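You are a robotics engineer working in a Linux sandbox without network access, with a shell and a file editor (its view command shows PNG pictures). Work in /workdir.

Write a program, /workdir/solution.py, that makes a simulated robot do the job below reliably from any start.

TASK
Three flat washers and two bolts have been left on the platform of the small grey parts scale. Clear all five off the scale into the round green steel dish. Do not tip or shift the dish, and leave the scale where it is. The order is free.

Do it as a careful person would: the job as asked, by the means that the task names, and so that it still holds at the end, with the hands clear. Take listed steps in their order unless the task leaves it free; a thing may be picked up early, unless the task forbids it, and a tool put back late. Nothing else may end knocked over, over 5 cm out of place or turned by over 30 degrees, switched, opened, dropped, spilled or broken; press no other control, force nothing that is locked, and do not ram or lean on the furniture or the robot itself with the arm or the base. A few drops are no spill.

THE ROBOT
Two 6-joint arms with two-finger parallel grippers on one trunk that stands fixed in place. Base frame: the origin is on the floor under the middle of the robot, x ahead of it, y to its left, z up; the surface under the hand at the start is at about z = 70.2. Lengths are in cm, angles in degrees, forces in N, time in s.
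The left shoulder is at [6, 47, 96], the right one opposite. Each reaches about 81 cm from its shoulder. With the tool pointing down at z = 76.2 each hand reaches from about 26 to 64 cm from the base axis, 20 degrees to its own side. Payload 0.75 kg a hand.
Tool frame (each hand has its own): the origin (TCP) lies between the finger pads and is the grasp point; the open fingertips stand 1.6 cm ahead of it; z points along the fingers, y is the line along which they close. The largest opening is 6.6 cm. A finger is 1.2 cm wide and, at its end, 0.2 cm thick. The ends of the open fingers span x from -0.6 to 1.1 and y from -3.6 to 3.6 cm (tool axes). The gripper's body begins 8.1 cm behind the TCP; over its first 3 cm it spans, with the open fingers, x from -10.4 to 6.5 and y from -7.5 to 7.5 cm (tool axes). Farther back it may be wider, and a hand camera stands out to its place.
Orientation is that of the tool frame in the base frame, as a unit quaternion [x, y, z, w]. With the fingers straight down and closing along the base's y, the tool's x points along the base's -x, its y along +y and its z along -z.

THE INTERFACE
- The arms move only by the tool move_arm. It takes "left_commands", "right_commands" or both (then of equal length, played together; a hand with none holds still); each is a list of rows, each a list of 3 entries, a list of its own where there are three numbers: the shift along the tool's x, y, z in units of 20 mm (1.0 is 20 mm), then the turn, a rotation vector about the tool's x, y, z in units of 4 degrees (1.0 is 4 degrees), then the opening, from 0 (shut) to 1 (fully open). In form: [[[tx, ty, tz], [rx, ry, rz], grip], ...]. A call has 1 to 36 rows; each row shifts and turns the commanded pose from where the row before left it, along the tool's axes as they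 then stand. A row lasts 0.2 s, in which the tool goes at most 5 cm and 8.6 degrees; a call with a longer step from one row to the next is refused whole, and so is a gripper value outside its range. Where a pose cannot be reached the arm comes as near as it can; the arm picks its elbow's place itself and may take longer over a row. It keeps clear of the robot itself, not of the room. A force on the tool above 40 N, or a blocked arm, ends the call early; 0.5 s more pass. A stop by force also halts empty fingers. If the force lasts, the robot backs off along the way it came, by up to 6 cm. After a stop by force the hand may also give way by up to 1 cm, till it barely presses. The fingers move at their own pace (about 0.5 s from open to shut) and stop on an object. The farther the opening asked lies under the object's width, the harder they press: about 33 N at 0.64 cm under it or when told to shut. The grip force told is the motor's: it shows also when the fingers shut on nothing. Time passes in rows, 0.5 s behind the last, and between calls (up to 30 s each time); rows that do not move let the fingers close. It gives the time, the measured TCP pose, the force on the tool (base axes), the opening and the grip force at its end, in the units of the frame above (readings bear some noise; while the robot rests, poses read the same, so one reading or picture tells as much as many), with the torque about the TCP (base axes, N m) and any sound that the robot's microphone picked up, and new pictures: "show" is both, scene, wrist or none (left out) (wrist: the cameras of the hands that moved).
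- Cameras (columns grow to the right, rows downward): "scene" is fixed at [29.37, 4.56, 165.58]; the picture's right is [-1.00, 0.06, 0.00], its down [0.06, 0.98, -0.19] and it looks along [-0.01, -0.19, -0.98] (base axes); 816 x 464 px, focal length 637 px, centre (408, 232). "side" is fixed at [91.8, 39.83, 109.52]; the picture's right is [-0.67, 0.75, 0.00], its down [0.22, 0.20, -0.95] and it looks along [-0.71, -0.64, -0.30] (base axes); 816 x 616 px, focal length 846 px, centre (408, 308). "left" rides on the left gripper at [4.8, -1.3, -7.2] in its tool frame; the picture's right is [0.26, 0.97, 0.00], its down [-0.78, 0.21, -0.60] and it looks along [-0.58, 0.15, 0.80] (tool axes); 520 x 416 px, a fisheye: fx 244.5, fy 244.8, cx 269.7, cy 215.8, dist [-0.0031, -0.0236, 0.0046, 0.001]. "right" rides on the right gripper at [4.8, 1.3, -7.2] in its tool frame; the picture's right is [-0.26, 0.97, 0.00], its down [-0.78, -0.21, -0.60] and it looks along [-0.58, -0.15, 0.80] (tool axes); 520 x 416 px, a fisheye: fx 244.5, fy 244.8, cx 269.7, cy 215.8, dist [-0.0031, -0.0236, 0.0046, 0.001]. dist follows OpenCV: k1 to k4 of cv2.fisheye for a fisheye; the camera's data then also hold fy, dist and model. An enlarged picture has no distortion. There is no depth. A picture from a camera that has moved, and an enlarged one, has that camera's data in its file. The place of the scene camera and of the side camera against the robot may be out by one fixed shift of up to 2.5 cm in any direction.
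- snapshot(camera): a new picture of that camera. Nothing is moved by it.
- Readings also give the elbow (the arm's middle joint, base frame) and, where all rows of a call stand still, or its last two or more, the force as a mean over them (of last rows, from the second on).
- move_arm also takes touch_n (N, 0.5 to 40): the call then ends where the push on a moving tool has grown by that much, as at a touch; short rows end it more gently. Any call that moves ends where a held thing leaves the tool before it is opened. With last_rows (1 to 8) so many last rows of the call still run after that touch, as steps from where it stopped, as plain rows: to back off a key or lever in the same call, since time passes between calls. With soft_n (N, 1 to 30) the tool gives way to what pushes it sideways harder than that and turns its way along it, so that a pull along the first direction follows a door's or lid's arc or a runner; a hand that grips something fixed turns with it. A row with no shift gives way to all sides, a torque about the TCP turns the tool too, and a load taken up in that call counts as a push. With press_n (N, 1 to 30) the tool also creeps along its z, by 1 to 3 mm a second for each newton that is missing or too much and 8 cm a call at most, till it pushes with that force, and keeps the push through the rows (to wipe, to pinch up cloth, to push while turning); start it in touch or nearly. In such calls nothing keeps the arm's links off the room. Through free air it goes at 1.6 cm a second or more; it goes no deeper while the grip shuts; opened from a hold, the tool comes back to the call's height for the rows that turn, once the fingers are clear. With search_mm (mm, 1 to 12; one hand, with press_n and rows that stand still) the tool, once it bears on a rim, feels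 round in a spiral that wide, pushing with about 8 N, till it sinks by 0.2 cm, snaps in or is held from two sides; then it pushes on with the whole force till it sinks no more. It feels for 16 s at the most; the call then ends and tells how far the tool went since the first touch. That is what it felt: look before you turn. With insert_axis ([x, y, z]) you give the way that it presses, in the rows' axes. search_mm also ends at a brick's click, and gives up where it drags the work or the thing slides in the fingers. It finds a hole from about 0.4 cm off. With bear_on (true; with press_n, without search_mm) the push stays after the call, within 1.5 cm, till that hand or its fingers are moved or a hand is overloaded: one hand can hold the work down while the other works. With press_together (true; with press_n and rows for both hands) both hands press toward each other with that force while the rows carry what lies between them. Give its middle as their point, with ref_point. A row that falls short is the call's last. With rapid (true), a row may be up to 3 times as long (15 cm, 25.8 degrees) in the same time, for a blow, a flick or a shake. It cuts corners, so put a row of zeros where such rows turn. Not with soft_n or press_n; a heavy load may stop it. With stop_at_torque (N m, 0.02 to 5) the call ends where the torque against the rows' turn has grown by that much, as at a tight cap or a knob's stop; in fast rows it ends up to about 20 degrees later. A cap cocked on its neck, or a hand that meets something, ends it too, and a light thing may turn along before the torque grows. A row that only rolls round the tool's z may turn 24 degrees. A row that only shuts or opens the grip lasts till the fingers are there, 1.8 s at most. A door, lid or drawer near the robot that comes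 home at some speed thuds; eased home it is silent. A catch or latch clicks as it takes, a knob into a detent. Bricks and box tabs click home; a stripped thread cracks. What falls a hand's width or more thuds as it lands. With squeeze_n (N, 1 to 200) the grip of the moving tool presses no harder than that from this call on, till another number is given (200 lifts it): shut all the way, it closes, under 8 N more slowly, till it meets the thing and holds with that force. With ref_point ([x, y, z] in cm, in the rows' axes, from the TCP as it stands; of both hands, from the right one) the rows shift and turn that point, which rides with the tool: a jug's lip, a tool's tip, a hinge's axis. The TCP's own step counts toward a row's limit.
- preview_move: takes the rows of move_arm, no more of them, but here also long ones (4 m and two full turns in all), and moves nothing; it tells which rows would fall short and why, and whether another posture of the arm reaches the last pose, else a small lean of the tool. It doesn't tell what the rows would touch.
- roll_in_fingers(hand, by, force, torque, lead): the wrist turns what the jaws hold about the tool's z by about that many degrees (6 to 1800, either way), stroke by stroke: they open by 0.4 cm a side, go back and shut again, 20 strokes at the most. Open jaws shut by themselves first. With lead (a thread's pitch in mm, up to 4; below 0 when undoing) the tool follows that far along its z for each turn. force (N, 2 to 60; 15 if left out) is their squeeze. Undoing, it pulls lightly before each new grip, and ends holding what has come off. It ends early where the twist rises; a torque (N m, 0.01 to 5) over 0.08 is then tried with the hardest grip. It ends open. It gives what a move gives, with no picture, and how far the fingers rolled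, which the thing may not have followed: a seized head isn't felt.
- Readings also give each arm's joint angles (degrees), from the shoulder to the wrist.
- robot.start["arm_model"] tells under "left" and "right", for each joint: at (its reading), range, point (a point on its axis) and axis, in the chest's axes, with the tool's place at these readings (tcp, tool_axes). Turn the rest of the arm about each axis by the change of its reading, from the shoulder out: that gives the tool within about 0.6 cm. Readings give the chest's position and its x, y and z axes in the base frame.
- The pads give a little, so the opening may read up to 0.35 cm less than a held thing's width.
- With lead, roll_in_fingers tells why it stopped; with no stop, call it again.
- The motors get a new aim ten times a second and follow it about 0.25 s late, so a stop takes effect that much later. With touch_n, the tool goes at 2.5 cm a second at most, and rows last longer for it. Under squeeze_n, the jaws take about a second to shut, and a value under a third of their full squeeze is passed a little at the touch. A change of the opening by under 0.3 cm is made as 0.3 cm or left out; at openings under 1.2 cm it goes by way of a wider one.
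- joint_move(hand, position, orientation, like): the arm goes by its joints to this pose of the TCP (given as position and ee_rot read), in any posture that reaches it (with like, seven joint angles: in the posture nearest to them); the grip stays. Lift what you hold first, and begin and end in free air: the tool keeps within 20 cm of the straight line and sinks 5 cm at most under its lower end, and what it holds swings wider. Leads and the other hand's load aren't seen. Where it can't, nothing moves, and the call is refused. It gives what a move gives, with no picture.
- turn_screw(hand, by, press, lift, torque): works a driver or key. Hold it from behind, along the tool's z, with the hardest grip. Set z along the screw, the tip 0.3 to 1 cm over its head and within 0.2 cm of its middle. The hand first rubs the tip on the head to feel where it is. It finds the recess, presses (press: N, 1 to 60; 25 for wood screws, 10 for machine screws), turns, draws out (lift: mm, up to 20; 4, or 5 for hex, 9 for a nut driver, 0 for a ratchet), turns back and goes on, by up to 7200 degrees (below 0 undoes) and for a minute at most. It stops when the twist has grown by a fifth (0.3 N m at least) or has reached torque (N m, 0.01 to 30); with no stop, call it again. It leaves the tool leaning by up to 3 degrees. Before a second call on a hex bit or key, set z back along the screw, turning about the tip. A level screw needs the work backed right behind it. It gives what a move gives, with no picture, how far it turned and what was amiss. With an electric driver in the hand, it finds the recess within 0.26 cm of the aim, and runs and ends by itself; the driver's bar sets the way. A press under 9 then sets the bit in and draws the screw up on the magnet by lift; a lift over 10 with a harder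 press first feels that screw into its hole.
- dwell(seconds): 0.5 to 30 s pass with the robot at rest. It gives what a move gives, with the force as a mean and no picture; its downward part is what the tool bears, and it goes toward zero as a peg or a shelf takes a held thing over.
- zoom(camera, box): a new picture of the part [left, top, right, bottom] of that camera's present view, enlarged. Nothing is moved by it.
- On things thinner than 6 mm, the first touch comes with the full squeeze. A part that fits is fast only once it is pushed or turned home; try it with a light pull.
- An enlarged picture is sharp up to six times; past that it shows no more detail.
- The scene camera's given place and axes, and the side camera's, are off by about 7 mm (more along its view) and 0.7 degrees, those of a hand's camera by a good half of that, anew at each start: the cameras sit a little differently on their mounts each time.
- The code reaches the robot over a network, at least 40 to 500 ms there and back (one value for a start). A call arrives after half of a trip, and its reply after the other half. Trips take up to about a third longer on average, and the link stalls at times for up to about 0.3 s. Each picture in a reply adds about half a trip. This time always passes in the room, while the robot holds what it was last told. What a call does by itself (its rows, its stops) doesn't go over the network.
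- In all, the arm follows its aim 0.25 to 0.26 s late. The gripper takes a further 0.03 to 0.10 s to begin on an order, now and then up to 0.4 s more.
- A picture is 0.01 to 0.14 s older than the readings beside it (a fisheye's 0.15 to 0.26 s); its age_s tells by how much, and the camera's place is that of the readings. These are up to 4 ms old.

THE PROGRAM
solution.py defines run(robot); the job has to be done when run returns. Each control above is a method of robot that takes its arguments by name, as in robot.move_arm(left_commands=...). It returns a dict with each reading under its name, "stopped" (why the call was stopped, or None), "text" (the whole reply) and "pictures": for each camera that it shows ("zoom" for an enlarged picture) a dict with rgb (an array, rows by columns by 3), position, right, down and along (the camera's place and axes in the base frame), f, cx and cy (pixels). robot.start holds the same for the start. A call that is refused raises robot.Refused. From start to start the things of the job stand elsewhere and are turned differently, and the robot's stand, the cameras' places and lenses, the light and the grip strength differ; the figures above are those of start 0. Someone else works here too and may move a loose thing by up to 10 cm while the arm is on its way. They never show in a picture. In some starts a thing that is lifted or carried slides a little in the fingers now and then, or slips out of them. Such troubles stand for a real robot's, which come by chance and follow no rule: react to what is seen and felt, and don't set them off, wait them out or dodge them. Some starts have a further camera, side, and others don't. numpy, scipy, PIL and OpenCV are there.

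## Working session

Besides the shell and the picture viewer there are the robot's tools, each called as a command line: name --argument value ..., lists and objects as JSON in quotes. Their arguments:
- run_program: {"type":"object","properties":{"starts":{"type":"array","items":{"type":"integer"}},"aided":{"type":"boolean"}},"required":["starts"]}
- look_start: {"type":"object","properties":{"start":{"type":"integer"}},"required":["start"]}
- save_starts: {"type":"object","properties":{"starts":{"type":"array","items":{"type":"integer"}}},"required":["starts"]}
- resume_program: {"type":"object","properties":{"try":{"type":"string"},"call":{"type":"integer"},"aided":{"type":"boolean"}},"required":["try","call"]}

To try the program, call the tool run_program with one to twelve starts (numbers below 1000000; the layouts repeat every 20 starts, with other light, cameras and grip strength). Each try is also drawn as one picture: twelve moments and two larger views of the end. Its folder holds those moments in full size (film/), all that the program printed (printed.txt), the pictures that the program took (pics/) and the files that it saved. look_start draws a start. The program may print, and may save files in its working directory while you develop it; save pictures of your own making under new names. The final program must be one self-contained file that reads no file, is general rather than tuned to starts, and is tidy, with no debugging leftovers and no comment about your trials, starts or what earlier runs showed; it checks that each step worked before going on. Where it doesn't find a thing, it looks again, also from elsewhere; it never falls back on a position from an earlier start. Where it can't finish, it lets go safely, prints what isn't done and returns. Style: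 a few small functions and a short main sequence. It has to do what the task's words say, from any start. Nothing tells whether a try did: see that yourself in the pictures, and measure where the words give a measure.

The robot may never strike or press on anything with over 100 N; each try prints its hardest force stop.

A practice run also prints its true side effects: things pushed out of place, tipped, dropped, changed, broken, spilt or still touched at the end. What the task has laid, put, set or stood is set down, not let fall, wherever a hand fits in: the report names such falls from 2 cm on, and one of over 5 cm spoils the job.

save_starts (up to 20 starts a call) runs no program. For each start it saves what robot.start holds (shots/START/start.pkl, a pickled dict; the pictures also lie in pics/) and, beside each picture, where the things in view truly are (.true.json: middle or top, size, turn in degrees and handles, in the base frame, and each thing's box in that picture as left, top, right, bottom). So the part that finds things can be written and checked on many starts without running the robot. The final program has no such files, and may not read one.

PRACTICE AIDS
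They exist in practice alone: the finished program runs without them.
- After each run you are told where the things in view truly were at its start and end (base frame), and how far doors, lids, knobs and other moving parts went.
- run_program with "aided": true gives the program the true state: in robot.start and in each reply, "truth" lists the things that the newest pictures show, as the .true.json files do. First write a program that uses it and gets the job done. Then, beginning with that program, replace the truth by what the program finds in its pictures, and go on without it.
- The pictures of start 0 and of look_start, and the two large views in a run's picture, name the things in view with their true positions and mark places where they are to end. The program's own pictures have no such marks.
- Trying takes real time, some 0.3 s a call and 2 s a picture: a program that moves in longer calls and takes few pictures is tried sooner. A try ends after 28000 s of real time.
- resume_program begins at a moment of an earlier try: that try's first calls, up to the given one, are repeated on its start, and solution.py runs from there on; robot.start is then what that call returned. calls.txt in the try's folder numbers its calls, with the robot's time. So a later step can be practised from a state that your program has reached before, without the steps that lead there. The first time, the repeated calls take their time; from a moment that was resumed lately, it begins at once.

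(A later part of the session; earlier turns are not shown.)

```bash
sed -n 780,1080p /workdir/solution.py
```

```text
# ---------------------------------------------------------------- choosing poses

OPENINGS = {"washer": 3.6, "bolt": 2.5}
HELD_WIDTHS = {"washer": 2 * WASHER_RADII[0], "bolt": 2 * SHANK_RADIUS}
RELEASE_GAP = 0.8
GRIPPER_BODY = np.array([(x, side * y, -10) for x, y in ((-10.8, 3), (-3, 7.5), (2.5, 7.5), (6, 2))
                         for side in (-1, 1)])
ROBOT_FRONT_X = 19.0                              # the gripper's body keeps ahead of this, in the base frame


@dataclass
class Plan:
    hand: Hand
    tip: np.ndarray
    rot: Rotation
    cost: float


def all_postures(*choices):
    """Every combination of headings, leans, rolls and further choices, followed by their postures."""
    columns = [column.ravel() for column in np.meshgrid(*choices)]
    return *columns, posture(*columns[:3])


def swept(rots, points):
    """Points of the tool as seen from its tip in base axes, for each of many postures."""
    return np.swapaxes(rots.as_matrix() @ points.T, -1, -2)


def cheapest(hand, tips, rots, cost):
    """The cheapest of these poses that the arm can take, or None."""
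    rear = (tips - hand.shift)[:, 0] + swept(rots, GRIPPER_BODY)[..., 0].min(-1)
    cost = np.where(hand.reaches(tips, rots), cost + 30 * np.maximum(ROBOT_FRONT_X - rear, 0), np.inf)
    for _ in range(8):
        best = cost.argmin()
        if np.isinf(cost[best]):
            break
        if hand.can_take(tips[best], rots[best]):
            return Plan(hand, tips[best], rots[best], cost[best])
        cost[(rots * rots[best].inv()).magnitude() < np.radians(10)] = np.inf
    return None


def washer_seat(rot):
    """The slope of the fingers' ends, and how far from their lower corner a washer's middle belongs."""
    rise = -rot.apply([1, 0, 0])[..., 2]
    return rise, np.minimum(TIP_HALF_WIDTH, 0.07 / np.maximum(np.abs(rise), 1e-3))


def grasp_tip(part, rot):
    """Where the tip has to be for the open fingers to stand on either side of the part."""
    z = part.z - swept(rot, fingers(OPENINGS[part.kind]))[..., 2].min(-1)
    rise, seat = washer_seat(rot)
    ahead = np.sign(rise) * (TIP_HALF_WIDTH - seat) * (part.kind == "washer")
    return at_height(part.xy - ahead[..., None] * rot.apply([1, 0, 0])[..., :2], z)


def grasp_choices(part, bearing):
    """Headings, postures, shifts from the part's middle and costs of all the ways to close on it."""
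    leans = np.arange(-20, 42, 2)
    if part.kind == "washer":
        heading, lean, _, along, aside, rots = all_postures(
            bearing + np.arange(-100, 101, 10), leans, [0], [-0.3, 0, 0.3], [-0.3, 0, 0.3])
        cost = np.abs(along) * (130 + 10 * np.abs(lean)) + 60 * np.abs(aside)
    else:
        heading, lean, roll, along, aside, rots = all_postures(
            part.yaw + np.array([-10, 0, 10, 170, 180, 190]), leans[::2], np.arange(-24, 25, 6),
            [-1.2, 0, 1.2], [-0.6, 0, 0.6])
        cost = 1.5 * angle_between(heading, part.yaw, 180) + 1.5 * np.abs(roll) + 30 * np.hypot(along / 2, aside)
    shifts = along[:, None] * unit(heading) + aside[:, None] * unit(heading + 90)
    return heading, rots, at_height(shifts, 0), cost + np.abs(lean)


def plan_grasp(place, hand, part, others):
    """The most upright grasp that is in reach, clear of everything and unlike those that failed."""
    bearing = hand.bearing(part.xy)
    heading, rots, shifts, cost = grasp_choices(part, bearing)
    tips = grasp_tip(part, rots) + shifts
    points = tips[:, None] + swept(rots, fingers(OPENINGS[part.kind]))
    cost += 0.1 * angle_between(heading, bearing) + 90 * np.maximum(0.8 - place.clearance(points, part.z, others), 0)
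    cost[(angle_between(heading, bearing) > 110) | (place.clearance(points, part.z, []) < 0.25)] = np.inf
    for tried in place.tries_at(part):
        if tried and tried.hand is hand:
            cost += 20 * ((rots * tried.rot.inv()).magnitude() < np.radians(25))
    return cheapest(hand, tips, rots, cost)


def way_out(place, part):
    """The short pull that leaves a washer the most room from the scale and the dish."""
    spots = ring(part.xy, 1.5)
    room = np.minimum(place.scale.distance(spots), distance(spots, place.dish) - DISH_RADIUS - 1)
    return spots[room.argmax()] - part.xy


def plan_hook(place, hand, part, pull):
    """A tilted pose that has the lowest corner of the wide open fingers in a washer's hole, with room to pull."""
    _, lean, roll, rots = all_postures(hand.bearing(part.xy) + np.arange(-100, 101, 10),
                                       [-24, -18, 18, 24, 30, 36], np.arange(-30, 31, 3))
    offsets = swept(rots, fingers(FULL_OPENING))
    tips = at_height(part.xy + pull / 5, part.z) - offsets[np.arange(len(rots)), offsets[..., 2].argmin(-1)]
    room = np.minimum(*[place.clearance(tips[:, None] + offsets + way, part.z, []) for way in (0, at_height(pull, 0))])
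    cost = np.hypot(lean, roll) + 90 * np.maximum(0.8 - room, 0)
    return cheapest(hand, tips, rots, np.where((room > 0.15) & (np.abs(roll) > 5), cost, np.inf))


def load_of(part, tip, rot):
    """The part's outline in the tool's axes, once jaws at this pose have closed and centred it."""
    load = rot.inv().apply(part.outline() - tip)
    return load - [0, load[:, 1].mean(), 0]


def plan_release(place, hand, part, load, rot):
    """A pose near rot that sets the load down about level on a free part of the dish's floor, clear of its wall."""
    _, lean, roll, rots = all_postures(hand.bearing(place.dish) + np.arange(-75, 76, 15),
                                       np.arange(-16, 41, 8), np.arange(-24, 25, 8))
    offsets = swept(rots, np.concatenate([load, fingers(HELD_WIDTHS[part.kind] + RELEASE_GAP)]))
    hang = -offsets[..., 2].min(-1)
    below_rim = offsets[..., 2] + hang[:, None] < DISH_RIM_Z - DISH_FLOOR_Z + 0.5
    awkward = 25 * hang + 0.3 * np.hypot(lean, roll) + 0.1 * np.degrees((rots * rot.inv()).magnitude())
    tips, costs = [], []
    for spot in np.concatenate([[(0, 0)], ring(0, 1.0)[::2], ring(0, 1.8)]):
        z = (place.dish_relief(place.dish + spot + offsets[..., :2]) - offsets[..., 2]).max(-1)
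        to_wall = DISH_RADIUS - (np.linalg.norm(spot + offsets[..., :2], axis=-1) * below_rim).max(-1)
        tips.append(at_height(np.tile(place.dish + spot, (len(z), 1)), z + 0.7))
        costs.append(awkward + 40 * (z - DISH_FLOOR_Z - hang) + 100 * np.maximum(1.6 - to_wall, 0) - np.hypot(*spot))
    return cheapest(hand, np.concatenate(tips), Rotation.concatenate([rots] * len(tips)), np.concatenate(costs))


def effort(place, part, grasp):
    """What a grasp costs together with the release that follows from it."""
    release = plan_release(place, grasp.hand, part, load_of(part, grasp.tip, grasp.rot), grasp.rot)
    return grasp.cost + release.cost / 2 if release else np.inf


# ---------------------------------------------------------------- the job

def next_part(place):
    """The part to fetch next, washers first, and the others in sight; None when no look shows one."""
    for parts in place.search():
        fresh = [part for part in parts if len(place.tries_at(part)) < 4]
        if fresh:
            part = min(fresh, key=lambda part: (len(place.tries_at(part)), part.kind == "bolt", -part.score))
            return part, [other for other in parts if other is not part]
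    return None, []


def look_again(place, hand, part, half=5.0):
    """The part as the hand sees it now, or None if it isn't there, and its neighbours."""
    seen = place.parts_seen(hand, part.xy, part.z, half)
    same = [other for other in seen if other.kind == part.kind and distance(other.xy, part.xy) < 1.5
            and angle_between(other.yaw, part.yaw, 180) < 15]
    found = max(same, key=lambda other: other.score, default=None)
    return found, [other for other in seen if other is not found]


def check_washer(place, hand, part):
    """A last look from close by: the washer, as it was if the fingers hide it, or None if it has moved."""
    if part.kind != "washer":
        return part
    found, others = look_again(place, hand, part, 3.0)
    return found if found or others else part


def close_in(place, hand, part, rot, shift):
    """Stand the open fingers on either side of the part, looking on the way. Gives the part, or None."""
    hand.opening = OPENINGS[part.kind]
    if not hand.go(grasp_tip(part, rot) + shift + 8 * UP, rot):
        return None
    hand.find_itself(place.bench)
    part = look_again(place, hand, part)[0] or part
    if not hand.go(grasp_tip(part, rot) + shift + 3.5 * UP, rot):
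        return None
    part = look_again(place, hand, part)[0]
    if part is None or not hand.nudge(grasp_tip(part, rot) + shift + UP, rot):
        return None
    part = check_washer(place, hand, part)
    if part is None or not hand.touch_down(grasp_tip(part, rot) + shift, rot):
        return None
    return check_washer(place, hand, part)


def well_seated(hand, part, miss):
    """Whether fingers that stand so far from their aim would still close well on the part."""
    along, across, _ = np.abs(hand.rot.inv().apply(miss))
    return part.kind == "bolt" or (along < 0.05 + 0.55 * washer_seat(hand.rot)[1] and across < 0.45)


def choose_grasp(place, part, others):
    """The better hand's plan, made anew after a look from above, and the part as seen then."""
    plans = [plan for hand in place.hands if (plan := plan_grasp(place, hand, part, others))]
    if not plans:
        return None, part
    hand = min(plans, key=lambda plan: effort(place, part, plan)).hand
    place.hover(hand, part.xy, part.z)
    seen, neighbours = look_again(place, hand, part, 9.0)
    return plan_grasp(place, hand, seen or part, others + neighbours), seen or part


def grasp(place, part, others):
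    """Close a hand on the part. Gives the hand and the part as it was last seen, or None if that failed."""
    plan, part = choose_grasp(place, part, others)
    place.tries.append((part.xy, plan))
    if plan is None:
        return None
    hand, shift = plan.hand, plan.tip - grasp_tip(part, plan.rot)
    allowance = -0.45 * plan.rot.apply(UP)[:2]    # leaning fingers slide on a little as they touch down
    for _ in range(4):
        part = close_in(place, hand, part, plan.rot, shift + at_height(allowance, 0))
        if part is None:
            break
        miss = grasp_tip(part, hand.rot) + shift - hand.tip
        if well_seated(hand, part, miss):
            if hand.grip(0) and -0.4 < hand.width - HELD_WIDTHS[part.kind] < 0.05:
                return hand, part
            hand.grip(OPENINGS[part.kind])
            break
        allowance += np.clip(miss[:2] / 2, -0.2, 0.2)
    return None


def hook_out(place, part):
    """Drag a washer away from the platform's edge by its hole, so that the fingers can get around it."""
    pull = way_out(place, part)
    plans = [plan for hand in place.hands if (plan := plan_hook(place, hand, part, pull))]
    if not plans:
        return
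    plan = min(plans, key=lambda plan: plan.cost)
    hand, rot = plan.hand, plan.rot
    place.hover(hand, part.xy, part.z)
    seen = look_again(place, hand, part, 9.0)[0] or part
    tip, hand.opening = plan.tip + at_height(seen.xy - part.xy, 0), FULL_OPENING
    if hand.go(tip + 7 * UP, rot):
        hand.find_itself(place.bench)
        if all(hand.nudge(tip + height * UP, rot) for height in (3.5, 2.3, 1)) and hand.touch_down(tip, rot):
            hand.nudge(tip + at_height(pull, -0.4), rot)


def release(hand, tip, rot):
    """Lower the load to this pose, let go and rise. True if the hand got there still holding it."""
    arrived = hand.go(tip + 1.0 * UP, rot, 1.0) and hand.nudge(tip, rot) and hand.ease() and hand.loaded
    hand.grip(max(hand.width + RELEASE_GAP, 1.5))
    hand.rise()
    hand.grip(FULL_OPENING)
    return arrived


def over_dish(place, hand, part, load):
    """Carry the load over the dish and see that the dish is there. Gives the pose for the release, or None."""
    for _ in range(3):
        plan, expected = plan_release(place, hand, part, load, hand.rot), place.dish
        if plan is None or not hand.carry(load, plan.tip[:2], plan.rot) or not hand.loaded:
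            break
        hand.find_itself(place.bench)
        if place.find_dish(hand):
            if distance(place.dish, expected) < 1:
                return plan.tip + at_height(place.dish - expected, 0), plan.rot
        elif not place.find_dish(place.scene):
            break
    return None


def deliver(place, hand, part):
    """Take the held part into the dish; if that can't be done, put it back where it lay."""
    tip, rot = hand.tip, hand.rot
    load = load_of(part, tip, rot)
    pose = over_dish(place, hand, part, load)
    if pose:
        arrived = release(hand, *pose)
        if arrived and place.find_dish(hand) and place.floor_at(pose[0][:2]) == DISH_FLOOR_Z:
            place.delivered[part.kind] += 1
        place.look_into_dish(hand)
    elif hand.loaded:
        hand.carry(load, tip[:2], rot)
        release(hand, tip + 0.3 * UP, rot)
    else:
        place.park_hands()
        place.look_into_dish(place.scene)


def run(robot):
    place = Workplace(robot)
    for _ in range(24):
        if not place.find_scale_and_dish():
            print("The scale or the dish could not be found.")
            break
        part, others = next_part(place)
        if part is None:
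            break
        held_part = grasp(place, part, others)
        if held_part:
            deliver(place, *held_part)
        elif part.kind == "washer" and part.z == BENCH_Z and place.scale.distance(part.xy) < 1.5:
            hook_out(place, part)
    place.park_hands()
    for kind, count in place.missing().items():
        print(f"Not done: {count} of the {WANTED[kind]} {kind}s not seen in the dish.")
```

run_program --starts '[6010,6011,6012,6013,6014,6015,6016,6017,6018,6019]' --aided false

```text
start 6010: the program ran to its end; ended at 849 s after 508 calls; force stops 1, the hardest at 40 N; side effects: none; picture: runs/042_start6010/film.png
truly, at the start (base frame, cm): bolt middle [51.3, 5.7, 72.9], turned 19.0 degrees; washer dish middle [24.5, -6.7, 72.0], turned -23.0 degrees; bolt middle [53.9, -1.8, 72.9], turned 19.0 degrees; washer middle [44.4, 4.4, 72.1], turned -71.0 degrees; washer middle [46.0, -0.3, 72.1], turned -71.0 degrees; washer middle [47.6, -5.1, 72.1], turned -71.0 degrees; parts scale middle [51.4, -0.6, 71.1], turned 19.0 degrees; spark plugs carton middle [56.5, 22.5, 72.9], turned -99.0 degrees; right tool box latch middle [56.8, 38.8, 76.4], turned to 0.0 degrees (shut 0.0, open 60.0); parts scale tare button middle [59.4, -7.0, 72.1], slid to -0.0 (shut 0.0, open 0.2); fuel bottle middle [60.0, -35.0, 79.7], turned -90.0 degrees
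truly, at the end (base frame, cm): bolt middle [24.4, -4.5, 71.5], turned 40.0 degrees; washer dish middle [24.5, -6.7, 72.0], turned -23.0 degrees; bolt middle [26.0, -6.2, 71.5], turned 31.0 degrees; washer middle [23.1, -6.0, 70.7], turned -50.0 degrees; washer middle [21.0, -7.2, 70.7], turned -131.0 degrees; washer middle [25.5, -5.1, 70.7], turned -79.0 degrees; parts scale middle [51.5, -0.7, 71.1], turned 19.0 degrees; fuel bottle cap middle [60.0, -35.0, 88.6], turned -90.0 degrees; crimper anvil middle [51.8, 64.4, 81.9], slid to -0.0 (shut 0.0, open 1.1); rubber mallet middle [39.4, 60.3, 73.2], turned -126.0 degrees; right tool box latch middle [56.8, 38.8, 76.4], turned to 0.0 degrees (shut 0.0, open 60.0); crimper jaws middle [48.3, 63.9, 72.8], turned to -0.0 degrees (shut 0.0, open 6.0); fuel bottle middle [60.0, -35.0, 79.7], turned -90.0 degrees; funnel middle [62.0, -49.0, 75.2], turned -90.0 degrees; left tool box latch middle [56.0, 66.8, 76.4], turned to 0.0 degrees (shut 0.0, open 60.0); hose clips carton middle [56.5, -65.5, 73.7], turned -76.0 degrees
truly, parts that move: right tool box latch turns from 0 (shut) to 60 (open) degrees: 0 at the start, 0 to 0 on the way, 0 at the end; parts scale tare button slides from 0 (shut) to 2 (open) mm: -0 at the start, -0 to -0 on the way, -0 at the end; crimper anvil slides from 0 (shut) to 11 (open) mm: -0 at the start, -0 to -0 on the way, -0 at the end; crimper jaws turns from 0 (shut) to 6 (open) degrees: -0 at the start, -0 to -0 on the way, -0 at the end; left tool box latch turns from 0 (shut) to 60 (open) degrees: 0 at the start, 0 to 0 on the way, 0 at the end; tool box lid turns from 0 (shut) to 100 (open) degrees: -0 at the start, -0 to -0 on the way, -0 at the end

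start 6011: the program ran to its end; ended at 357 s after 251 calls; force stops 0; side effects: none; picture: runs/042_start6011/film.png
truly, at the start (base frame, cm): bolt middle [49.1, -7.7, 72.9], turned 19.0 degrees; washer dish middle [25.8, -11.3, 72.0], turned 73.0 degrees; bolt middle [51.8, -15.2, 72.9], turned 19.0 degrees; washer middle [42.2, -9.1, 72.1], turned -71.0 degrees; washer middle [43.8, -13.8, 72.1], turned -71.0 degrees; washer middle [45.5, -18.5, 72.1], turned -71.0 degrees; parts scale middle [49.2, -14.0, 71.1], turned 19.0 degrees; fuel bottle cap middle [60.0, -40.0, 88.6], turned -90.0 degrees; fuel bottle middle [60.0, -40.0, 79.7], turned -90.0 degrees; spark plugs carton middle [56.5, 17.5, 72.9], turned -99.0 degrees; parts scale tare button middle [57.3, -20.3, 72.1], slid to -0.0 (shut 0.0, open 0.2); funnel middle [62.0, -54.0, 75.2], turned -90.0 degrees; right tool box latch middle [56.8, 33.8, 76.4], turned to 0.0 degrees (shut 0.0, open 60.0)
truly, at the end (base frame, cm): bolt middle [26.1, -13.6, 71.5], turned 13.0 degrees; washer dish middle [25.8, -11.3, 72.0], turned 73.0 degrees; bolt middle [26.3, -10.4, 71.7], turned 17.0 degrees; washer middle [24.8, -13.0, 70.7], turned -89.0 degrees; washer middle [26.7, -11.6, 70.7], turned -80.0 degrees; washer middle [26.3, -10.9, 71.0], turned -73.0 degrees; parts scale middle [49.2, -13.9, 71.1], turned 19.0 degrees; crimper anvil middle [51.8, 59.4, 81.9], slid to -0.0 (shut 0.0, open 1.1); fuel bottle cap middle [60.0, -40.0, 88.6], turned -90.0 degrees; rubber mallet middle [39.4, 55.3, 73.2], turned -126.0 degrees; crimper jaws middle [48.3, 58.9, 72.8], turned to -0.0 degrees (shut 0.0, open 6.0); left tool box latch middle [56.0, 61.8, 76.4], turned to 0.0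 degrees (shut 0.0, open 60.0); fuel bottle middle [60.0, -40.0, 79.7], turned -90.0 degrees; right tool box latch middle [56.8, 33.8, 76.4], turned to 0.0 degrees (shut 0.0, open 60.0); corner bead crimper middle [49.5, 73.4, 74.6], turned -82.0 degrees; funnel middle [62.0, -54.0, 75.2], turned -90.0 degrees
truly, parts that move: parts scale tare button slides from 0 (shut) to 2 (open) mm: -0 at the start, -0 to -0 on the way, -0 at the end; right tool box latch turns from 0 (shut) to 60 (open) degrees: 0 at the start, 0 to 0 on the way, 0 at the end; crimper anvil slides from 0 (shut) to 11 (open) mm: -0 at the start, -0 to -0 on the way, -0 at the end; crimper jaws turns from 0 (shut) to 6 (open) degrees: -0 at the start, -0 to -0 on the way, -0 at the end; left tool box latch turns from 0 (shut) to 60 (open) degrees: 0 at the start, 0 to 0 on the way, 0 at the end; tool box lid turns from 0 (shut) to 100 (open) degrees: -0 at the start, -0 to -0 on the way, -0 at the end

start 6012: the program ran to its end; ended at 310 s after 239 calls; force stops 0; side effects: none; picture: runs/042_start6012/film.png
truly, at the start (base frame, cm): bolt middle [52.0, 3.2, 72.9], turned 26.0 degrees; washer dish middle [30.0, -2.5, 72.0], turned -108.0 degrees; bolt middle [55.6, -4.0, 72.9], turned 26.0 degrees; washer middle [45.3, 0.9, 72.1], turned -64.0 degrees; washer middle [47.5, -3.6, 72.1], turned -64.0 degrees; washer middle [49.8, -8.0, 72.1], turned -64.0 degrees; parts scale middle [52.9, -3.1, 71.1], turned 26.0 degrees; fuel bottle cap middle [65.0, -30.0, 88.6], turned -90.0 degrees; fuel bottle middle [65.0, -30.0, 79.7], turned -90.0 degrees; parts scale tare button middle [61.7, -8.4, 72.1], slid to -0.0 (shut 0.0, open 0.2); funnel middle [67.0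, -44.0, 75.2], turned -90.0 degrees; spark plugs carton middle [61.5, 27.5, 72.9], turned -99.0 degrees; hose clips carton middle [61.5, -60.5, 73.7], turned -76.0 degrees
truly, at the end (base frame, cm): bolt middle [29.1, -0.7, 71.6], turned 40.0 degrees; washer dish middle [30.0, -2.5, 72.0], turned -108.0 degrees; bolt middle [30.8, -2.8, 71.6], turned 28.0 degrees; washer middle [31.0, -4.0, 70.7], turned -65.0 degrees; washer middle [30.2, -0.8, 70.7], turned -48.0 degrees; washer middle [28.8, -4.1, 70.9], turned -70.0 degrees; parts scale middle [52.9, -3.1, 71.1], turned 26.0 degrees; fuel bottle cap middle [65.0, -30.0, 88.6], turned -90.0 degrees; hose clips carton middle [61.5, -60.5, 73.7], turned -76.0 degrees; fuel bottle middle [65.0, -30.0, 79.7], turned -90.0 degrees; funnel middle [67.0, -44.0, 75.2], turned -90.0 degrees
truly, parts that move: parts scale tare button slides from 0 (shut) to 2 (open) mm: -0 at the start, -0 to -0 on the way, -0 at the end; crimper jaws turns from 0 (shut) to 6 (open) degrees: -0 at the start, -0 to -0 on the way, -0 at the end; right tool box latch turns from 0 (shut) to 60 (open) degrees: 0 at the start, 0 to 0 on the way, 0 at the end; crimper anvil slides from 0 (shut) to 11 (open) mm: -0 at the start, -0 to -0 on the way, -0 at the end; left tool box latch turns from 0 (shut) to 60 (open) degrees: 0 at the start, 0 to 0 on the way, 0 at the end

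start 6013: the program ran to its end; ended at 412 s after 241 calls; force stops 0; side effects: none; picture: runs/042_start6013/film.png
truly, at the start (base frame, cm): bolt middle [50.8, -3.8, 72.9], turned -21.0 degrees; washer dish middle [25.5, 7.2, 72.0], turned -12.0 degrees; bolt middle [47.8, -11.2, 72.9], turned -21.0 degrees; washer middle [44.6, -0.3, 72.1], turned -111.0 degrees; washer middle [42.8, -4.9, 72.1], turned -111.0 degrees; washer middle [40.9, -9.6, 72.1], turned -111.0 degrees; parts scale middle [46.7, -8.6, 71.1], turned -21.0 degrees; parts scale tare button middle [48.7, -18.6, 72.1], slid to -0.0 (shut 0.0, open 0.2); fuel bottle cap middle [60.0, -35.0, 88.6], turned -90.0 degrees; fuel bottle middle [60.0, -35.0, 79.7], turned -90.0 degrees; spark plugs carton middle [56.5, 22.5, 72.9], turned -99.0 degrees; right tool box latch middle [56.8, 38.8, 76.4], turned to 0.0 degrees (shut 0.0, open 60.0)
truly, at the end (base frame, cm): bolt middle [26.7, 8.8, 71.6], turned 33.0 degrees; washer dish middle [25.5, 7.2, 72.0], turned -12.0 degrees; bolt middle [25.9, 5.4, 71.6], turned 16.0 degrees; washer middle [27.2, 8.0, 70.7], turned -107.0 degrees; washer middle [26.4, 6.3, 70.9], turned -126.0 degrees; washer middle [23.8, 7.1, 70.7], turned -154.0 degrees; parts scale middle [46.7, -8.6, 71.1], turned -21.0 degrees; fuel bottle cap middle [60.0, -35.0, 88.6], turned -90.0 degrees; crimper anvil middle [51.9, 64.4, 81.9], slid to -0.0 (shut 0.0, open 1.1); rubber mallet middle [39.4, 60.3, 73.2], turned -126.0 degrees; right tool box latch middle [56.8, 38.8, 76.4], turned to 0.0 degrees (shut 0.0, open 60.0); crimper jaws middle [48.3, 63.9, 72.8], turned to -0.0 degrees (shut 0.0, open 6.0); fuel bottle middle [60.0, -35.0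, 79.7], turned -90.0 degrees; left tool box latch middle [56.0, 66.7, 76.4], turned to 0.0 degrees (shut 0.0, open 60.0); hose clips carton middle [56.5, -65.5, 73.7], turned -76.0 degrees; funnel middle [62.0, -49.0, 75.2], turned -90.0 degrees
truly, parts that move: parts scale tare button slides from 0 (shut) to 2 (open) mm: -0 at the start, -0 to -0 on the way, -0 at the end; right tool box latch turns from 0 (shut) to 60 (open) degrees: 0 at the start, 0 to 0 on the way, 0 at the end; crimper anvil slides from 0 (shut) to 11 (open) mm: -0 at the start, -0 to -0 on the way, -0 at the end; crimper jaws turns from 0 (shut) to 6 (open) degrees: -0 at the start, -0 to -0 on the way, -0 at the end; left tool box latch turns from 0 (shut) to 60 (open) degrees: 0 at the start, 0 to 0 on the way, 0 at the end; tool box lid turns from 0 (shut) to 100 (open) degrees: -0 at the start, -0 to -0 on the way, -0 at the end

start 6014: the program ran to its end; ended at 649 s after 362 calls; force stops 0; side effects: none; picture: runs/042_start6014/film.png
truly, at the start (base frame, cm): bolt middle [61.6, 5.6, 72.9], turned -37.0 degrees; washer dish middle [25.2, 14.4, 72.0], turned 139.0 degrees; bolt middle [56.8, -0.8, 72.9], turned -37.0 degrees; washer middle [56.6, 10.6, 72.1], turned -127.0 degrees; washer middle [53.6, 6.6, 72.1], turned -127.0 degrees; washer middle [50.6, 2.6, 72.1], turned -127.0 degrees; parts scale middle [56.4, 2.0, 71.1], turned -37.0 degrees; fuel bottle cap middle [60.0, -30.0, 88.6], turned -90.0 degrees; parts scale tare button middle [55.7, -8.2, 72.1], slid to -0.0 (shut 0.0, open 0.2); fuel bottle middle [60.0, -30.0, 79.7], turned -90.0 degrees; spark plugs carton middle [56.5, 27.5, 72.9], turned -99.0 degrees; funnel middle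 [62.0, -44.0, 75.2], turned -90.0 degrees
truly, at the end (base frame, cm): bolt middle [23.7, 13.5, 71.3], turned -119.0 degrees; washer dish middle [25.2, 14.4, 72.0], turned 139.0 degrees; bolt middle [26.6, 13.6, 71.5], turned -95.0 degrees; washer middle [26.9, 14.4, 70.7], turned -120.0 degrees; washer middle [27.9, 12.8, 71.3], turned -90.0 degrees; washer middle [26.4, 15.1, 72.3], turned -104.0 degrees; parts scale middle [56.4, 2.0, 71.1], turned -37.0 degrees; fuel bottle cap middle [60.0, -30.0, 88.6], turned -90.0 degrees; crimper anvil middle [51.9, 69.4, 81.9], slid to -0.0 (shut 0.0, open 1.1); right tool box latch middle [56.8, 43.8, 76.4], turned to 0.0 degrees (shut 0.0, open 60.0); rubber mallet middle [39.4, 65.3, 73.2], turned -126.0 degrees; crimper jaws middle [48.3, 68.9, 72.8], turned to -0.0 degrees (shut 0.0, open 6.0); fuel bottle middle [60.0, -30.0, 79.7], turned -90.0 degrees; hose clips carton middle [56.5, -60.5, 73.7], turned -76.0 degrees; funnel middle [62.0, -44.0, 75.2], turned -90.0 degrees; left tool box latch middle [56.0, 71.7, 76.4], turned to 0.0 degrees (shut 0.0, open 60.0)
truly, parts that move: parts scale tare button slides from 0 (shut) to 2 (open) mm: -0 at the start, -0 to -0 on the way, -0 at the end; right tool box latch turns from 0 (shut) to 60 (open) degrees: 0 at the start, 0 to 0 on the way, 0 at the end; crimper anvil slides from 0 (shut) to 11 (open) mm: -0 at the start, -0 to -0 on the way, -0 at the end; crimper jaws turns from 0 (shut) to 6 (open) degrees: -0 at the start, -0 to -0 on the way, -0 at the end; left tool box latch turns from 0 (shut) to 60 (open) degrees: 0 at the start, 0 to 0 on the way, 0 at the end

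start 6015: the program ran to its end; ended at 389 s after 264 calls; force stops 1, the hardest at 40 N; side effects: none; picture: runs/042_start6015/film.png
truly, at the start (base frame, cm): bolt middle [46.0, 9.0, 72.9], turned 0.0 degrees; washer dish middle [25.8, 15.8, 72.0], turned 112.0 degrees; bolt middle [46.0, 1.0, 72.9], turned 0.0 degrees; washer middle [39.0, 10.0, 72.1], turned -90.0 degrees; washer middle [39.0, 5.0, 72.1], turned -90.0 degrees; washer middle [39.0, 0.0, 72.1], turned -90.0 degrees; parts scale middle [44.0, 3.0, 71.1], turned 0.0 degrees; right tool box latch middle [56.8, 43.8, 76.4], turned to 0.0 degrees (shut 0.0, open 60.0); spark plugs carton middle [56.5, 27.5, 72.9], turned -99.0 degrees; parts scale tare button middle [49.5, -5.6, 72.1], slid to -0.0 (shut 0.0, open 0.2); fuel bottle cap middle [60.0, -30.0, 88.6], turned -90.0 degrees; fuel bottle middle [60.0, -30.0, 79.7], turned -90.0 degrees; crimper anvil middle [51.9, 69.4, 81.9], slid to -0.0 (shut 0.0, open 1.1); tool box lid middle [69.3, 58.0, 79.9], turned to -0.0 degrees (shut 0.0, open 100.0); crimper jaws middle [48.3, 68.9, 72.8], turned to -0.0 degrees (shut 0.0, open 6.0); red tool box middle [69.3, 58.1, 74.0], turned -89.0 degrees
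truly, at the end (base frame, cm): bolt middle [26.1, 13.9, 71.5], turned -15.0 degrees; washer dish middle [25.8, 15.8, 72.0], turned 112.0 degrees; bolt middle [27.2, 17.8, 71.5], turned 12.0 degrees; washer middle [27.1, 15.7, 70.7], turned -87.0 degrees; washer middle [26.8, 15.8, 71.0], turned -81.0 degrees; washer middle [25.0, 17.3, 70.7], turned -45.0 degrees; parts scale middle [44.0, 2.9, 71.1], turned 0.0 degrees; fuel bottle cap middle [60.0, -30.0, 88.6], turned -90.0 degrees; rubber mallet middle [39.4, 65.3, 73.2], turned -126.0 degrees; hose clips carton middle [56.5, -60.5, 73.7], turned -76.0 degrees; fuel bottle middle [60.0, -30.0, 79.7], turned -90.0 degrees; spark plugs carton middle [56.5, 27.5, 72.9], turned -99.0 degrees; funnel middle [62.0, -44.0, 75.2], turned -90.0 degrees; tool box lid middle [69.3, 58.0, 79.9], turned to -0.0 degrees (shut 0.0, open 100.0)
truly, parts that move: right tool box latch turns from 0 (shut) to 60 (open) degrees: 0 at the start, 0 to 0 on the way, 0 at the end; parts scale tare button slides from 0 (shut) to 2 (open) mm: -0 at the start, -0 to -0 on the way, -0 at the end; crimper anvil slides from 0 (shut) to 11 (open) mm: -0 at the start, -0 to -0 on the way, -0 at the end; tool box lid turns from 0 (shut) to 100 (open) degrees: -0 at the start, -0 to -0 on the way, -0 at the end; crimper jaws turns from 0 (shut) to 6 (open) degrees: -0 at the start, -0 to -0 on the way, -0 at the end; left tool box latch turns from 0 (shut) to 60 (open) degrees: 0 at the start, 0 to 0 on the way, 0 at the end

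start 6016: the program ran to its end; ended at 354 s after 271 calls; force stops 0; side effects: none; picture: runs/042_start6016/film.png
truly, at the start (base frame, cm): bolt middle [46.0, 4.0, 72.9], turned 0.0 degrees; washer dish middle [25.5, -4.6, 72.0], turned -10.0 degrees; bolt middle [46.0, -4.0, 72.9], turned 0.0 degrees; washer middle [39.0, 5.0, 72.1], turned -90.0 degrees; washer middle [39.0, 0.0, 72.1], turned -90.0 degrees; washer middle [39.0, -5.0, 72.1], turned -90.0 degrees; parts scale middle [44.0, -2.0, 71.1], turned 0.0 degrees; parts scale tare button middle [49.5, -10.6, 72.1], slid to -0.0 (shut 0.0, open 0.2); fuel bottle cap middle [60.0, -35.0, 88.6], turned -90.0 degrees; fuel bottle middle [60.0, -35.0, 79.7], turned -90.0 degrees; spark plugs carton middle [56.5, 22.5, 72.9], turned -99.0 degrees; right tool box latch middle [56.8, 38.8, 76.4], turned to 0.0 degrees (shut 0.0, open 60.0)
truly, at the end (base frame, cm): bolt middle [27.0, -4.1, 71.8], turned -10.0 degrees; washer dish middle [25.5, -4.6, 72.0], turned -10.0 degrees; bolt middle [26.5, -6.5, 71.5], turned -1.0 degrees; washer middle [26.9, -5.0, 70.7], turned -95.0 degrees; washer middle [27.6, -3.4, 70.9], turned -99.0 degrees; washer middle [25.1, -3.8, 70.9], turned -147.0 degrees; parts scale middle [44.0, -2.1, 71.1], turned 0.0 degrees; crimper anvil middle [51.9, 64.4, 81.9], slid to -0.0 (shut 0.0, open 1.1); fuel bottle cap middle [60.0, -35.0, 88.6], turned -90.0 degrees; rubber mallet middle [39.4, 60.3, 73.2], turned -126.0 degrees; right tool box latch middle [56.8, 38.8, 76.4], turned to 0.0 degrees (shut 0.0, open 60.0); crimper jaws middle [48.3, 63.9, 72.8], turned to -0.0 degrees (shut 0.0, open 6.0); fuel bottle middle [60.0, -35.0, 79.7],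 turned -90.0 degrees; left tool box latch middle [56.0, 66.7, 76.4], turned to 0.0 degrees (shut 0.0, open 60.0); hose clips carton middle [56.5, -65.5, 73.7], turned -76.0 degrees; funnel middle [62.0, -49.0, 75.2], turned -90.0 degrees
truly, parts that move: parts scale tare button slides from 0 (shut) to 2 (open) mm: -0 at the start, -0 to -0 on the way, -0 at the end; right tool box latch turns from 0 (shut) to 60 (open) degrees: 0 at the start, 0 to 0 on the way, 0 at the end; crimper anvil slides from 0 (shut) to 11 (open) mm: -0 at the start, -0 to -0 on the way, -0 at the end; crimper jaws turns from 0 (shut) to 6 (open) degrees: -0 at the start, -0 to -0 on the way, -0 at the end; left tool box latch turns from 0 (shut) to 60 (open) degrees: 0 at the start, 0 to 0 on the way, 0 at the end; tool box lid turns from 0 (shut) to 100 (open) degrees: -0 at the start, -0 to -0 on the way, -0 at the end

start 6017: the program ran to its end; ended at 380 s after 276 calls; force stops 0; side effects: none; picture: runs/042_start6017/film.png
truly, at the start (base frame, cm): bolt middle [53.3, 0.7, 72.9], turned -16.0 degrees; washer dish middle [25.7, -1.0, 72.0], turned 111.0 degrees; bolt middle [51.1, -7.0, 72.9], turned -16.0 degrees; washer middle [46.8, 3.6, 72.1], turned -106.0 degrees; washer middle [45.4, -1.2, 72.1], turned -106.0 degrees; washer middle [44.1, -6.0, 72.1], turned -106.0 degrees; parts scale middle [49.7, -4.5, 71.1], turned -16.0 degrees; parts scale tare button middle [52.6, -14.3, 72.1], slid to -0.0 (shut 0.0, open 0.2); fuel bottle cap middle [60.0, -35.0, 88.6], turned -90.0 degrees; fuel bottle middle [60.0, -35.0, 79.7], turned -90.0 degrees; spark plugs carton middle [56.5, 22.5, 72.9], turned -99.0 degrees; right tool box latch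 middle [56.8, 38.8, 76.4], turned to 0.0 degrees (shut 0.0, open 60.0)
truly, at the end (base frame, cm): bolt middle [26.3, 1.2, 71.5], turned -34.0 degrees; washer dish middle [25.7, -1.0, 72.0], turned 111.0 degrees; bolt middle [25.5, -1.9, 71.6], turned -10.0 degrees; washer middle [24.7, 0.2, 70.7], turned -98.0 degrees; washer middle [25.0, -2.6, 70.7], turned -135.0 degrees; washer middle [26.7, -1.0, 70.7], turned -99.0 degrees; parts scale middle [49.7, -4.5, 71.1], turned -16.0 degrees; fuel bottle cap middle [60.0, -35.0, 88.6], turned -90.0 degrees; right tool box latch middle [56.8, 38.8, 76.4], turned to 0.0 degrees (shut 0.0, open 60.0); fuel bottle middle [60.0, -35.0, 79.7], turned -90.0 degrees; funnel middle [62.0, -49.0, 75.2], turned -90.0 degrees; hose clips carton middle [56.5, -65.5, 73.7], turned -76.0 degrees; tool box lid middle [69.3, 53.0, 79.9], turned to -0.0 degrees (shut 0.0, open 100.0); spark plugs carton middle [56.5, 22.5, 72.9], turned -99.0 degrees
truly, parts that move: parts scale tare button slides from 0 (shut) to 2 (open) mm: -0 at the start, -0 to -0 on the way, -0 at the end; right tool box latch turns from 0 (shut) to 60 (open) degrees: 0 at the start, 0 to 0 on the way, 0 at the end; crimper anvil slides from 0 (shut) to 11 (open) mm: -0 at the start, -0 to -0 on the way, -0 at the end; left tool box latch turns from 0 (shut) to 60 (open) degrees: 0 at the start, 0 to 0 on the way, 0 at the end; tool box lid turns from 0 (shut) to 100 (open) degrees: -0 at the start, -0 to -0 on the way, -0 at the end; crimper jaws turns from 0 (shut) to 6 (open) degrees: -0 at the start, -0 to -0 on the way, -0 at the end

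start 6018: the program ran to its end; ended at 405 s after 236 calls; force stops 0; side effects: none; picture: runs/042_start6018/film.png
truly, at the start (base frame, cm): bolt middle [47.0, -6.6, 72.9], turned 38.0 degrees; washer dish middle [24.7, -1.9, 72.0], turned -115.0 degrees; bolt middle [51.9, -13.0, 72.9], turned 38.0 degrees; washer middle [40.9, -10.1, 72.1], turned -52.0 degrees; washer middle [43.9, -14.1, 72.1], turned -52.0 degrees; washer middle [47.0, -18.0, 72.1], turned -52.0 degrees; parts scale middle [49.1, -12.6, 71.1], turned 38.0 degrees; fuel bottle cap middle [60.0, -35.0, 88.6], turned -90.0 degrees; fuel bottle middle [60.0, -35.0, 79.7], turned -90.0 degrees; parts scale tare button middle [58.7, -16.1, 72.1], slid to -0.0 (shut 0.0, open 0.2); funnel middle [62.0, -49.0, 75.2], turned -90.0 degrees; spark plugs carton middle [56.5, 22.5, 72.9], turned -99.0 degrees; hose clips carton middle [56.5, -65.5, 73.7], turned -76.0 degrees
truly, at the end (base frame, cm): bolt middle [22.6, 0.2, 71.4], turned 48.0 degrees; washer dish middle [24.7, -1.9, 72.0], turned -115.0 degrees; bolt middle [25.7, -1.4, 71.7], turned 42.0 degrees; washer middle [27.8, -2.4, 70.9], turned -46.0 degrees; washer middle [24.4, -2.9, 70.9], turned -87.0 degrees; washer middle [26.0, -1.8, 70.7], turned -43.0 degrees; parts scale middle [49.1, -12.5, 71.1], turned 37.0 degrees; fuel bottle cap middle [60.0, -35.0, 88.6], turned -90.0 degrees; crimper anvil middle [51.8, 64.4, 81.9], slid to -0.0 (shut 0.0, open 1.1); rubber mallet middle [39.4, 60.3, 73.2], turned -126.0 degrees; right tool box latch middle [56.8, 38.8, 76.4], turned to 0.0 degrees (shut 0.0, open 60.0); crimper jaws middle [48.3, 63.9, 72.8], turned to -0.0 degrees (shut 0.0, open 6.0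); fuel bottle middle [60.0, -35.0, 79.7], turned -90.0 degrees; left tool box latch middle [56.0, 66.8, 76.4], turned to 0.0 degrees (shut 0.0, open 60.0); funnel middle [62.0, -49.0, 75.2], turned -90.0 degrees; hose clips carton middle [56.5, -65.5, 73.7], turned -76.0 degrees
truly, parts that move: parts scale tare button slides from 0 (shut) to 2 (open) mm: -0 at the start, -0 to -0 on the way, -0 at the end; crimper anvil slides from 0 (shut) to 11 (open) mm: -0 at the start, -0 to -0 on the way, -0 at the end; right tool box latch turns from 0 (shut) to 60 (open) degrees: 0 at the start, 0 to 0 on the way, 0 at the end; crimper jaws turns from 0 (shut) to 6 (open) degrees: -0 at the start, -0 to -0 on the way, -0 at the end; left tool box latch turns from 0 (shut) to 60 (open) degrees: 0 at the start, 0 to 0 on the way, 0 at the end; tool box lid turns from 0 (shut) to 100 (open) degrees: -0 at the start, -0 to -0 on the way, -0 at the end

start 6019: the program ran to its end; ended at 523 s after 292 calls; force stops 0; side effects: none; picture: runs/042_start6019/film.png
truly, at the start (base frame, cm): bolt middle [50.5, -3.3, 72.9], turned -72.0 degrees; washer dish middle [22.6, -0.7, 72.0], turned 178.0 degrees; bolt middle [42.9, -5.7, 72.9], turned -72.0 degrees; washer middle [49.4, 3.7, 72.1], turned -162.0 degrees; washer middle [44.6, 2.2, 72.1], turned -162.0 degrees; washer middle [39.8, 0.7, 72.1], turned -162.0 degrees; parts scale middle [44.2, -3.2, 71.1], turned -72.0 degrees; parts scale tare button middle [37.7, -11.1, 72.1], slid to -0.0 (shut 0.0, open 0.2); fuel bottle cap middle [55.0, -30.0, 88.6], turned -90.0 degrees; spark plugs carton middle [51.5, 27.5, 72.9], turned -99.0 degrees; fuel bottle middle [55.0, -30.0, 79.7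], turned -90.0 degrees; right tool box latch middle [51.8, 43.8, 76.4], turned to 0.0 degrees (shut 0.0, open 60.0)
truly, at the end (base frame, cm): bolt middle [20.8, -0.2, 71.5], turned -84.0 degrees; washer dish middle [22.6, -0.7, 72.0], turned 178.0 degrees; bolt middle [24.1, -1.7, 71.5], turned -141.0 degrees; washer middle [22.7, -0.2, 71.3], turned -105.0 degrees; washer middle [23.9, -0.3, 70.7], turned -101.0 degrees; washer middle [22.6, -0.7, 70.9], turned -170.0 degrees; parts scale middle [44.2, -3.2, 71.1], turned -73.0 degrees; fuel bottle cap middle [55.0, -30.0, 88.6], turned -90.0 degrees; right tool box latch middle [51.8, 43.8, 76.4], turned to 0.0 degrees (shut 0.0, open 60.0); hose clips carton middle [51.5, -60.5, 73.7], turned -76.0 degrees; fuel bottle middle [55.0, -30.0, 79.7], turned -90.0 degrees; rubber mallet middle [34.4, 65.3, 73.2], turned -126.0 degrees; funnel middle [57.0, -44.0, 75.2], turned -90.0 degrees; spark plugs carton middle [51.5, 27.5, 72.9], turned -99.0 degrees; tool box lid middle [64.3, 58.0, 79.9], turned to -0.0 degrees (shut 0.0, open 100.0); red tool box middle [64.3, 58.1, 74.0], turned -89.0 degrees
truly, parts that move: parts scale tare button slides from 0 (shut) to 2 (open) mm: -0 at the start, -0 to -0 on the way, -0 at the end; right tool box latch turns from 0 (shut) to 60 (open) degrees: 0 at the start, 0 to 0 on the way, 0 at the end; crimper jaws turns from 0 (shut) to 6 (open) degrees: -0 at the start, -0 to -0 on the way, -0 at the end; tool box lid turns from 0 (shut) to 100 (open) degrees: -0 at the start, -0 to -0 on the way, -0 at the end; left tool box latch turns from 0 (shut) to 60 (open) degrees: 0 at the start, 0 to 0 on the way, 0 at the end; crimper anvil slides from 0 (shut) to 11 (open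) mm: -0 at the start, -0 to -0 on the way, -0 at the end
Not done: 1 of the 3 washers not seen in the dish.
```

View /workdir/runs/042_start6010/film.png

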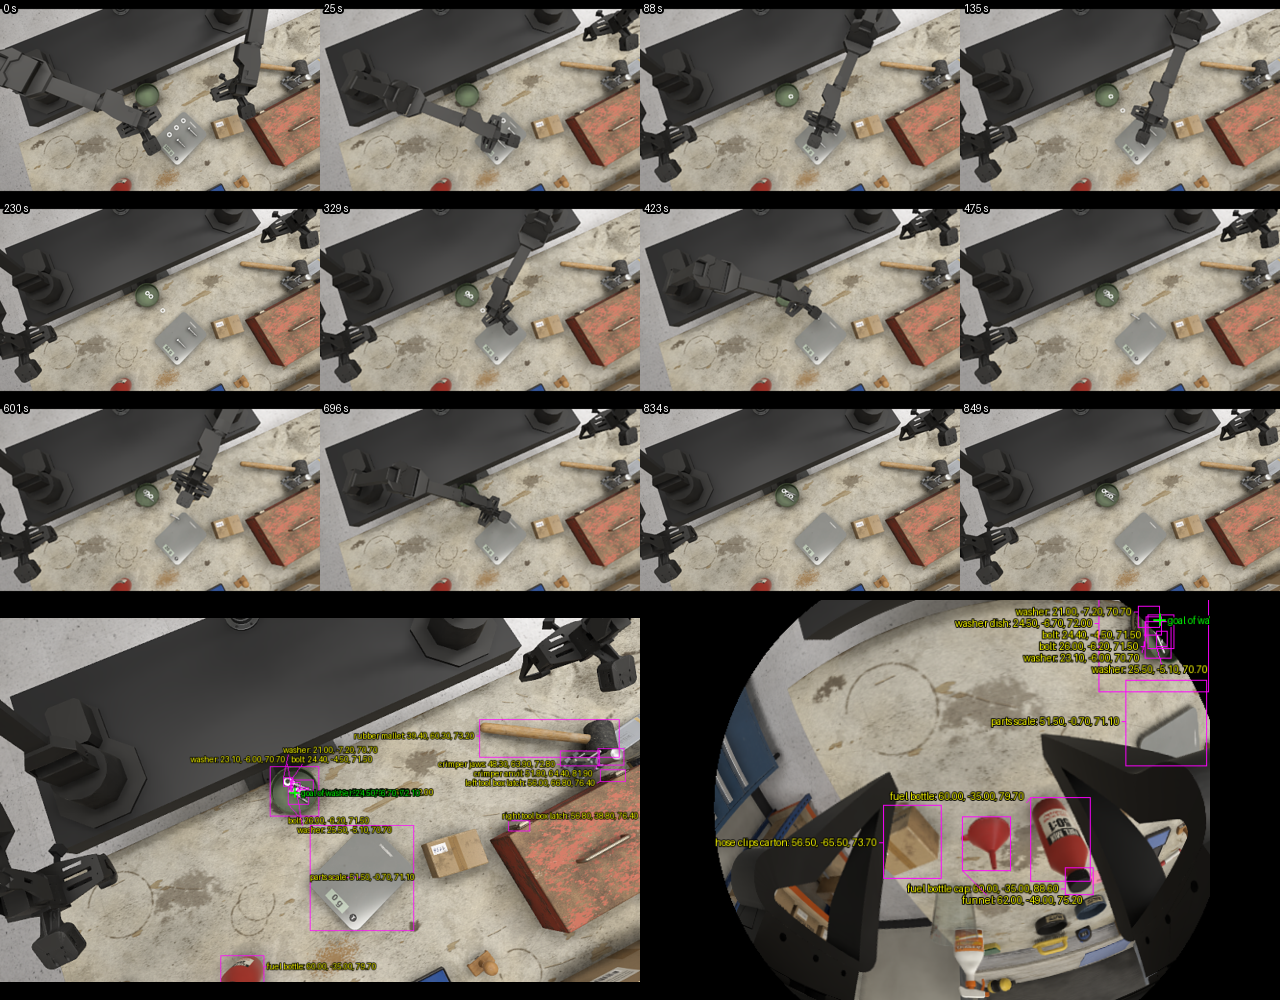

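```bash
cd /workdir/runs; ls 042_start6010; for s in 6010 6015; do echo == $s; grep -n -i -E "stop|force" 042_start$s/calls.txt | head; done; head -c 1500 042_start6010/calls.txt
```

```text
calls.txt
film
film.png
pics
printed.txt
solution.py
== 6010
== 6015
1 3.1 s move_arm
2 6.4 s move_arm
3 6.6 s snapshot
4 7.0 s zoom
5 7.3 s snapshot
6 7.7 s snapshot
7 8.1 s zoom
8 8.4 s snapshot
9 8.8 s zoom
10 12.3 s preview_move
11 13.2 s preview_move
12 13.4 s preview_move
13 13.6 s preview_move
14 17.4 s move_arm
15 17.5 s zoom
16 17.8 s snapshot
17 18.9 s zoom
18 21.8 s preview_move
19 23.7 s move_arm
20 23.9 s snapshot
21 24.8 s zoom
22 27.2 s move_arm
23 27.4 s zoom
24 30.1 s move_arm
25 30.3 s zoom
26 32.4 s move_arm
27 33.5 s move_arm
28 34.5 s move_arm
29 34.7 s zoom
30 37.8 s move_arm
31 38.0 s preview_move
32 39.5 s move_arm
33 41.0 s move_arm
34 42.5 s move_arm
35 44.0 s move_arm
36 45.5 s move_arm
37 47.0 s move_arm
38 48.5 s move_arm
39 49.9 s move_arm
40 51.4 s move_arm
41 51.6 s snapshot
42 52.3 s snapshot
43 54.6 s move_arm
44 55.9 s move_arm
45 57.0 s move_arm
46 59.1 s move_arm
47 61.2 s move_arm
48 63.3 s move_arm
49 63.5 s snapshot
50 63.8 s zoom
51 67.2 s move_arm
52 70.4 s move_arm
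53 70.6 s snapshot
54 71.1 s zoom
55 71.3 s snapshot
56 71.7 s zoom
57 75.1 s preview_move
58 76.0 s preview_move
59 76.2 s preview_move
60 76.5 s preview_move
61 80.5 s move_arm
62 80.7 s zoom
63 81.0 s snapshot
64 82.0 s zoom
65 84.8 s preview_move
66 86.7 s move_arm
67 86.9 s snapshot
68 87.8 s zoom
69 90.2 s move_arm
70 90.4 s zoom
71 93.0 s move_arm
72 93.2 s zoom
73 95.4 s move_arm
74 96.5 s move_arm
75 97.6 s move_arm
76 97.8 s zoom
77 100.6 s move_arm
78 100.9 s preview_move
79 102.3 s move_arm
80 103.8 s move_arm
81 105.3 s move_ar
```

```bash
cd /workdir/dev && cat build.py && cat n.sh && ls && python3 build.py dev
```

```text
import sys,glob,re,ast
src=''.join(open(f).read() for f in sorted(glob.glob('/workdir/dev/src/*.py')))
if sys.argv[1]=='dev':
    out=src+open('/workdir/dev/rec.py').read()
else:
    lines=src.split('\n'); drop=set()
    for node in ast.walk(ast.parse(src)):
        if isinstance(node,ast.Expr) and isinstance(node.value,ast.Call) and getattr(node.value.func,'id','') in('note','keep'):
            drop|=set(range(node.lineno-1,node.end_lineno))
    out='\n'.join(l for i,l in enumerate(lines) if i not in drop and '.thread =' not in l).rstrip()+'\n'
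    assert not re.search(r'\b(note|keep|told|truth|held)\(',out)
compile(out,'solution.py','exec')
open(sys.argv[2] if len(sys.argv)>2 else '/workdir/solution.py','w').write(out); print(len(out.split('\n')),'lines')
cut -c1-200 /workdir/runs/$1/notes.txt | grep -v '^\[[0-9]*\] \(locate\|preview\|spot_\|scale\|lens\|fingertips\)' | awk '/==== HOOK/{n=13} n>0{print; n--; next} /====|!DROP|SEAT|RELEASE|STOPPED|Error/{print}'
an1.py
build.py
drop.py
drop2.py
drop3.py
ed.py
exp_lag.py
lean.py
lib.py
mont.py
n.sh
p1.py
p2.py
p3.py
probe_lib.py
rec.py
resume.py
s.sh
src
summ.py
t_at.py
t_det.py
t_dish.py
t_dish2.py
t_dish3.py
t_dish4.py
t_force.py
t_gap.py
t_half.py
t_half2.py
t_half3.py
t_half4.py
t_hk.py
t_hook.py
t_loc.py
t_mv.py
t_parts.py
t_plan.py
t_plan2.py
t_reg.py
t_scene.py
t_seat.py
t_slide.py
t_truth.py
t_v.py
t_v2.py
t_views.py
t_wide.py
vis0.py
1147 lines
```

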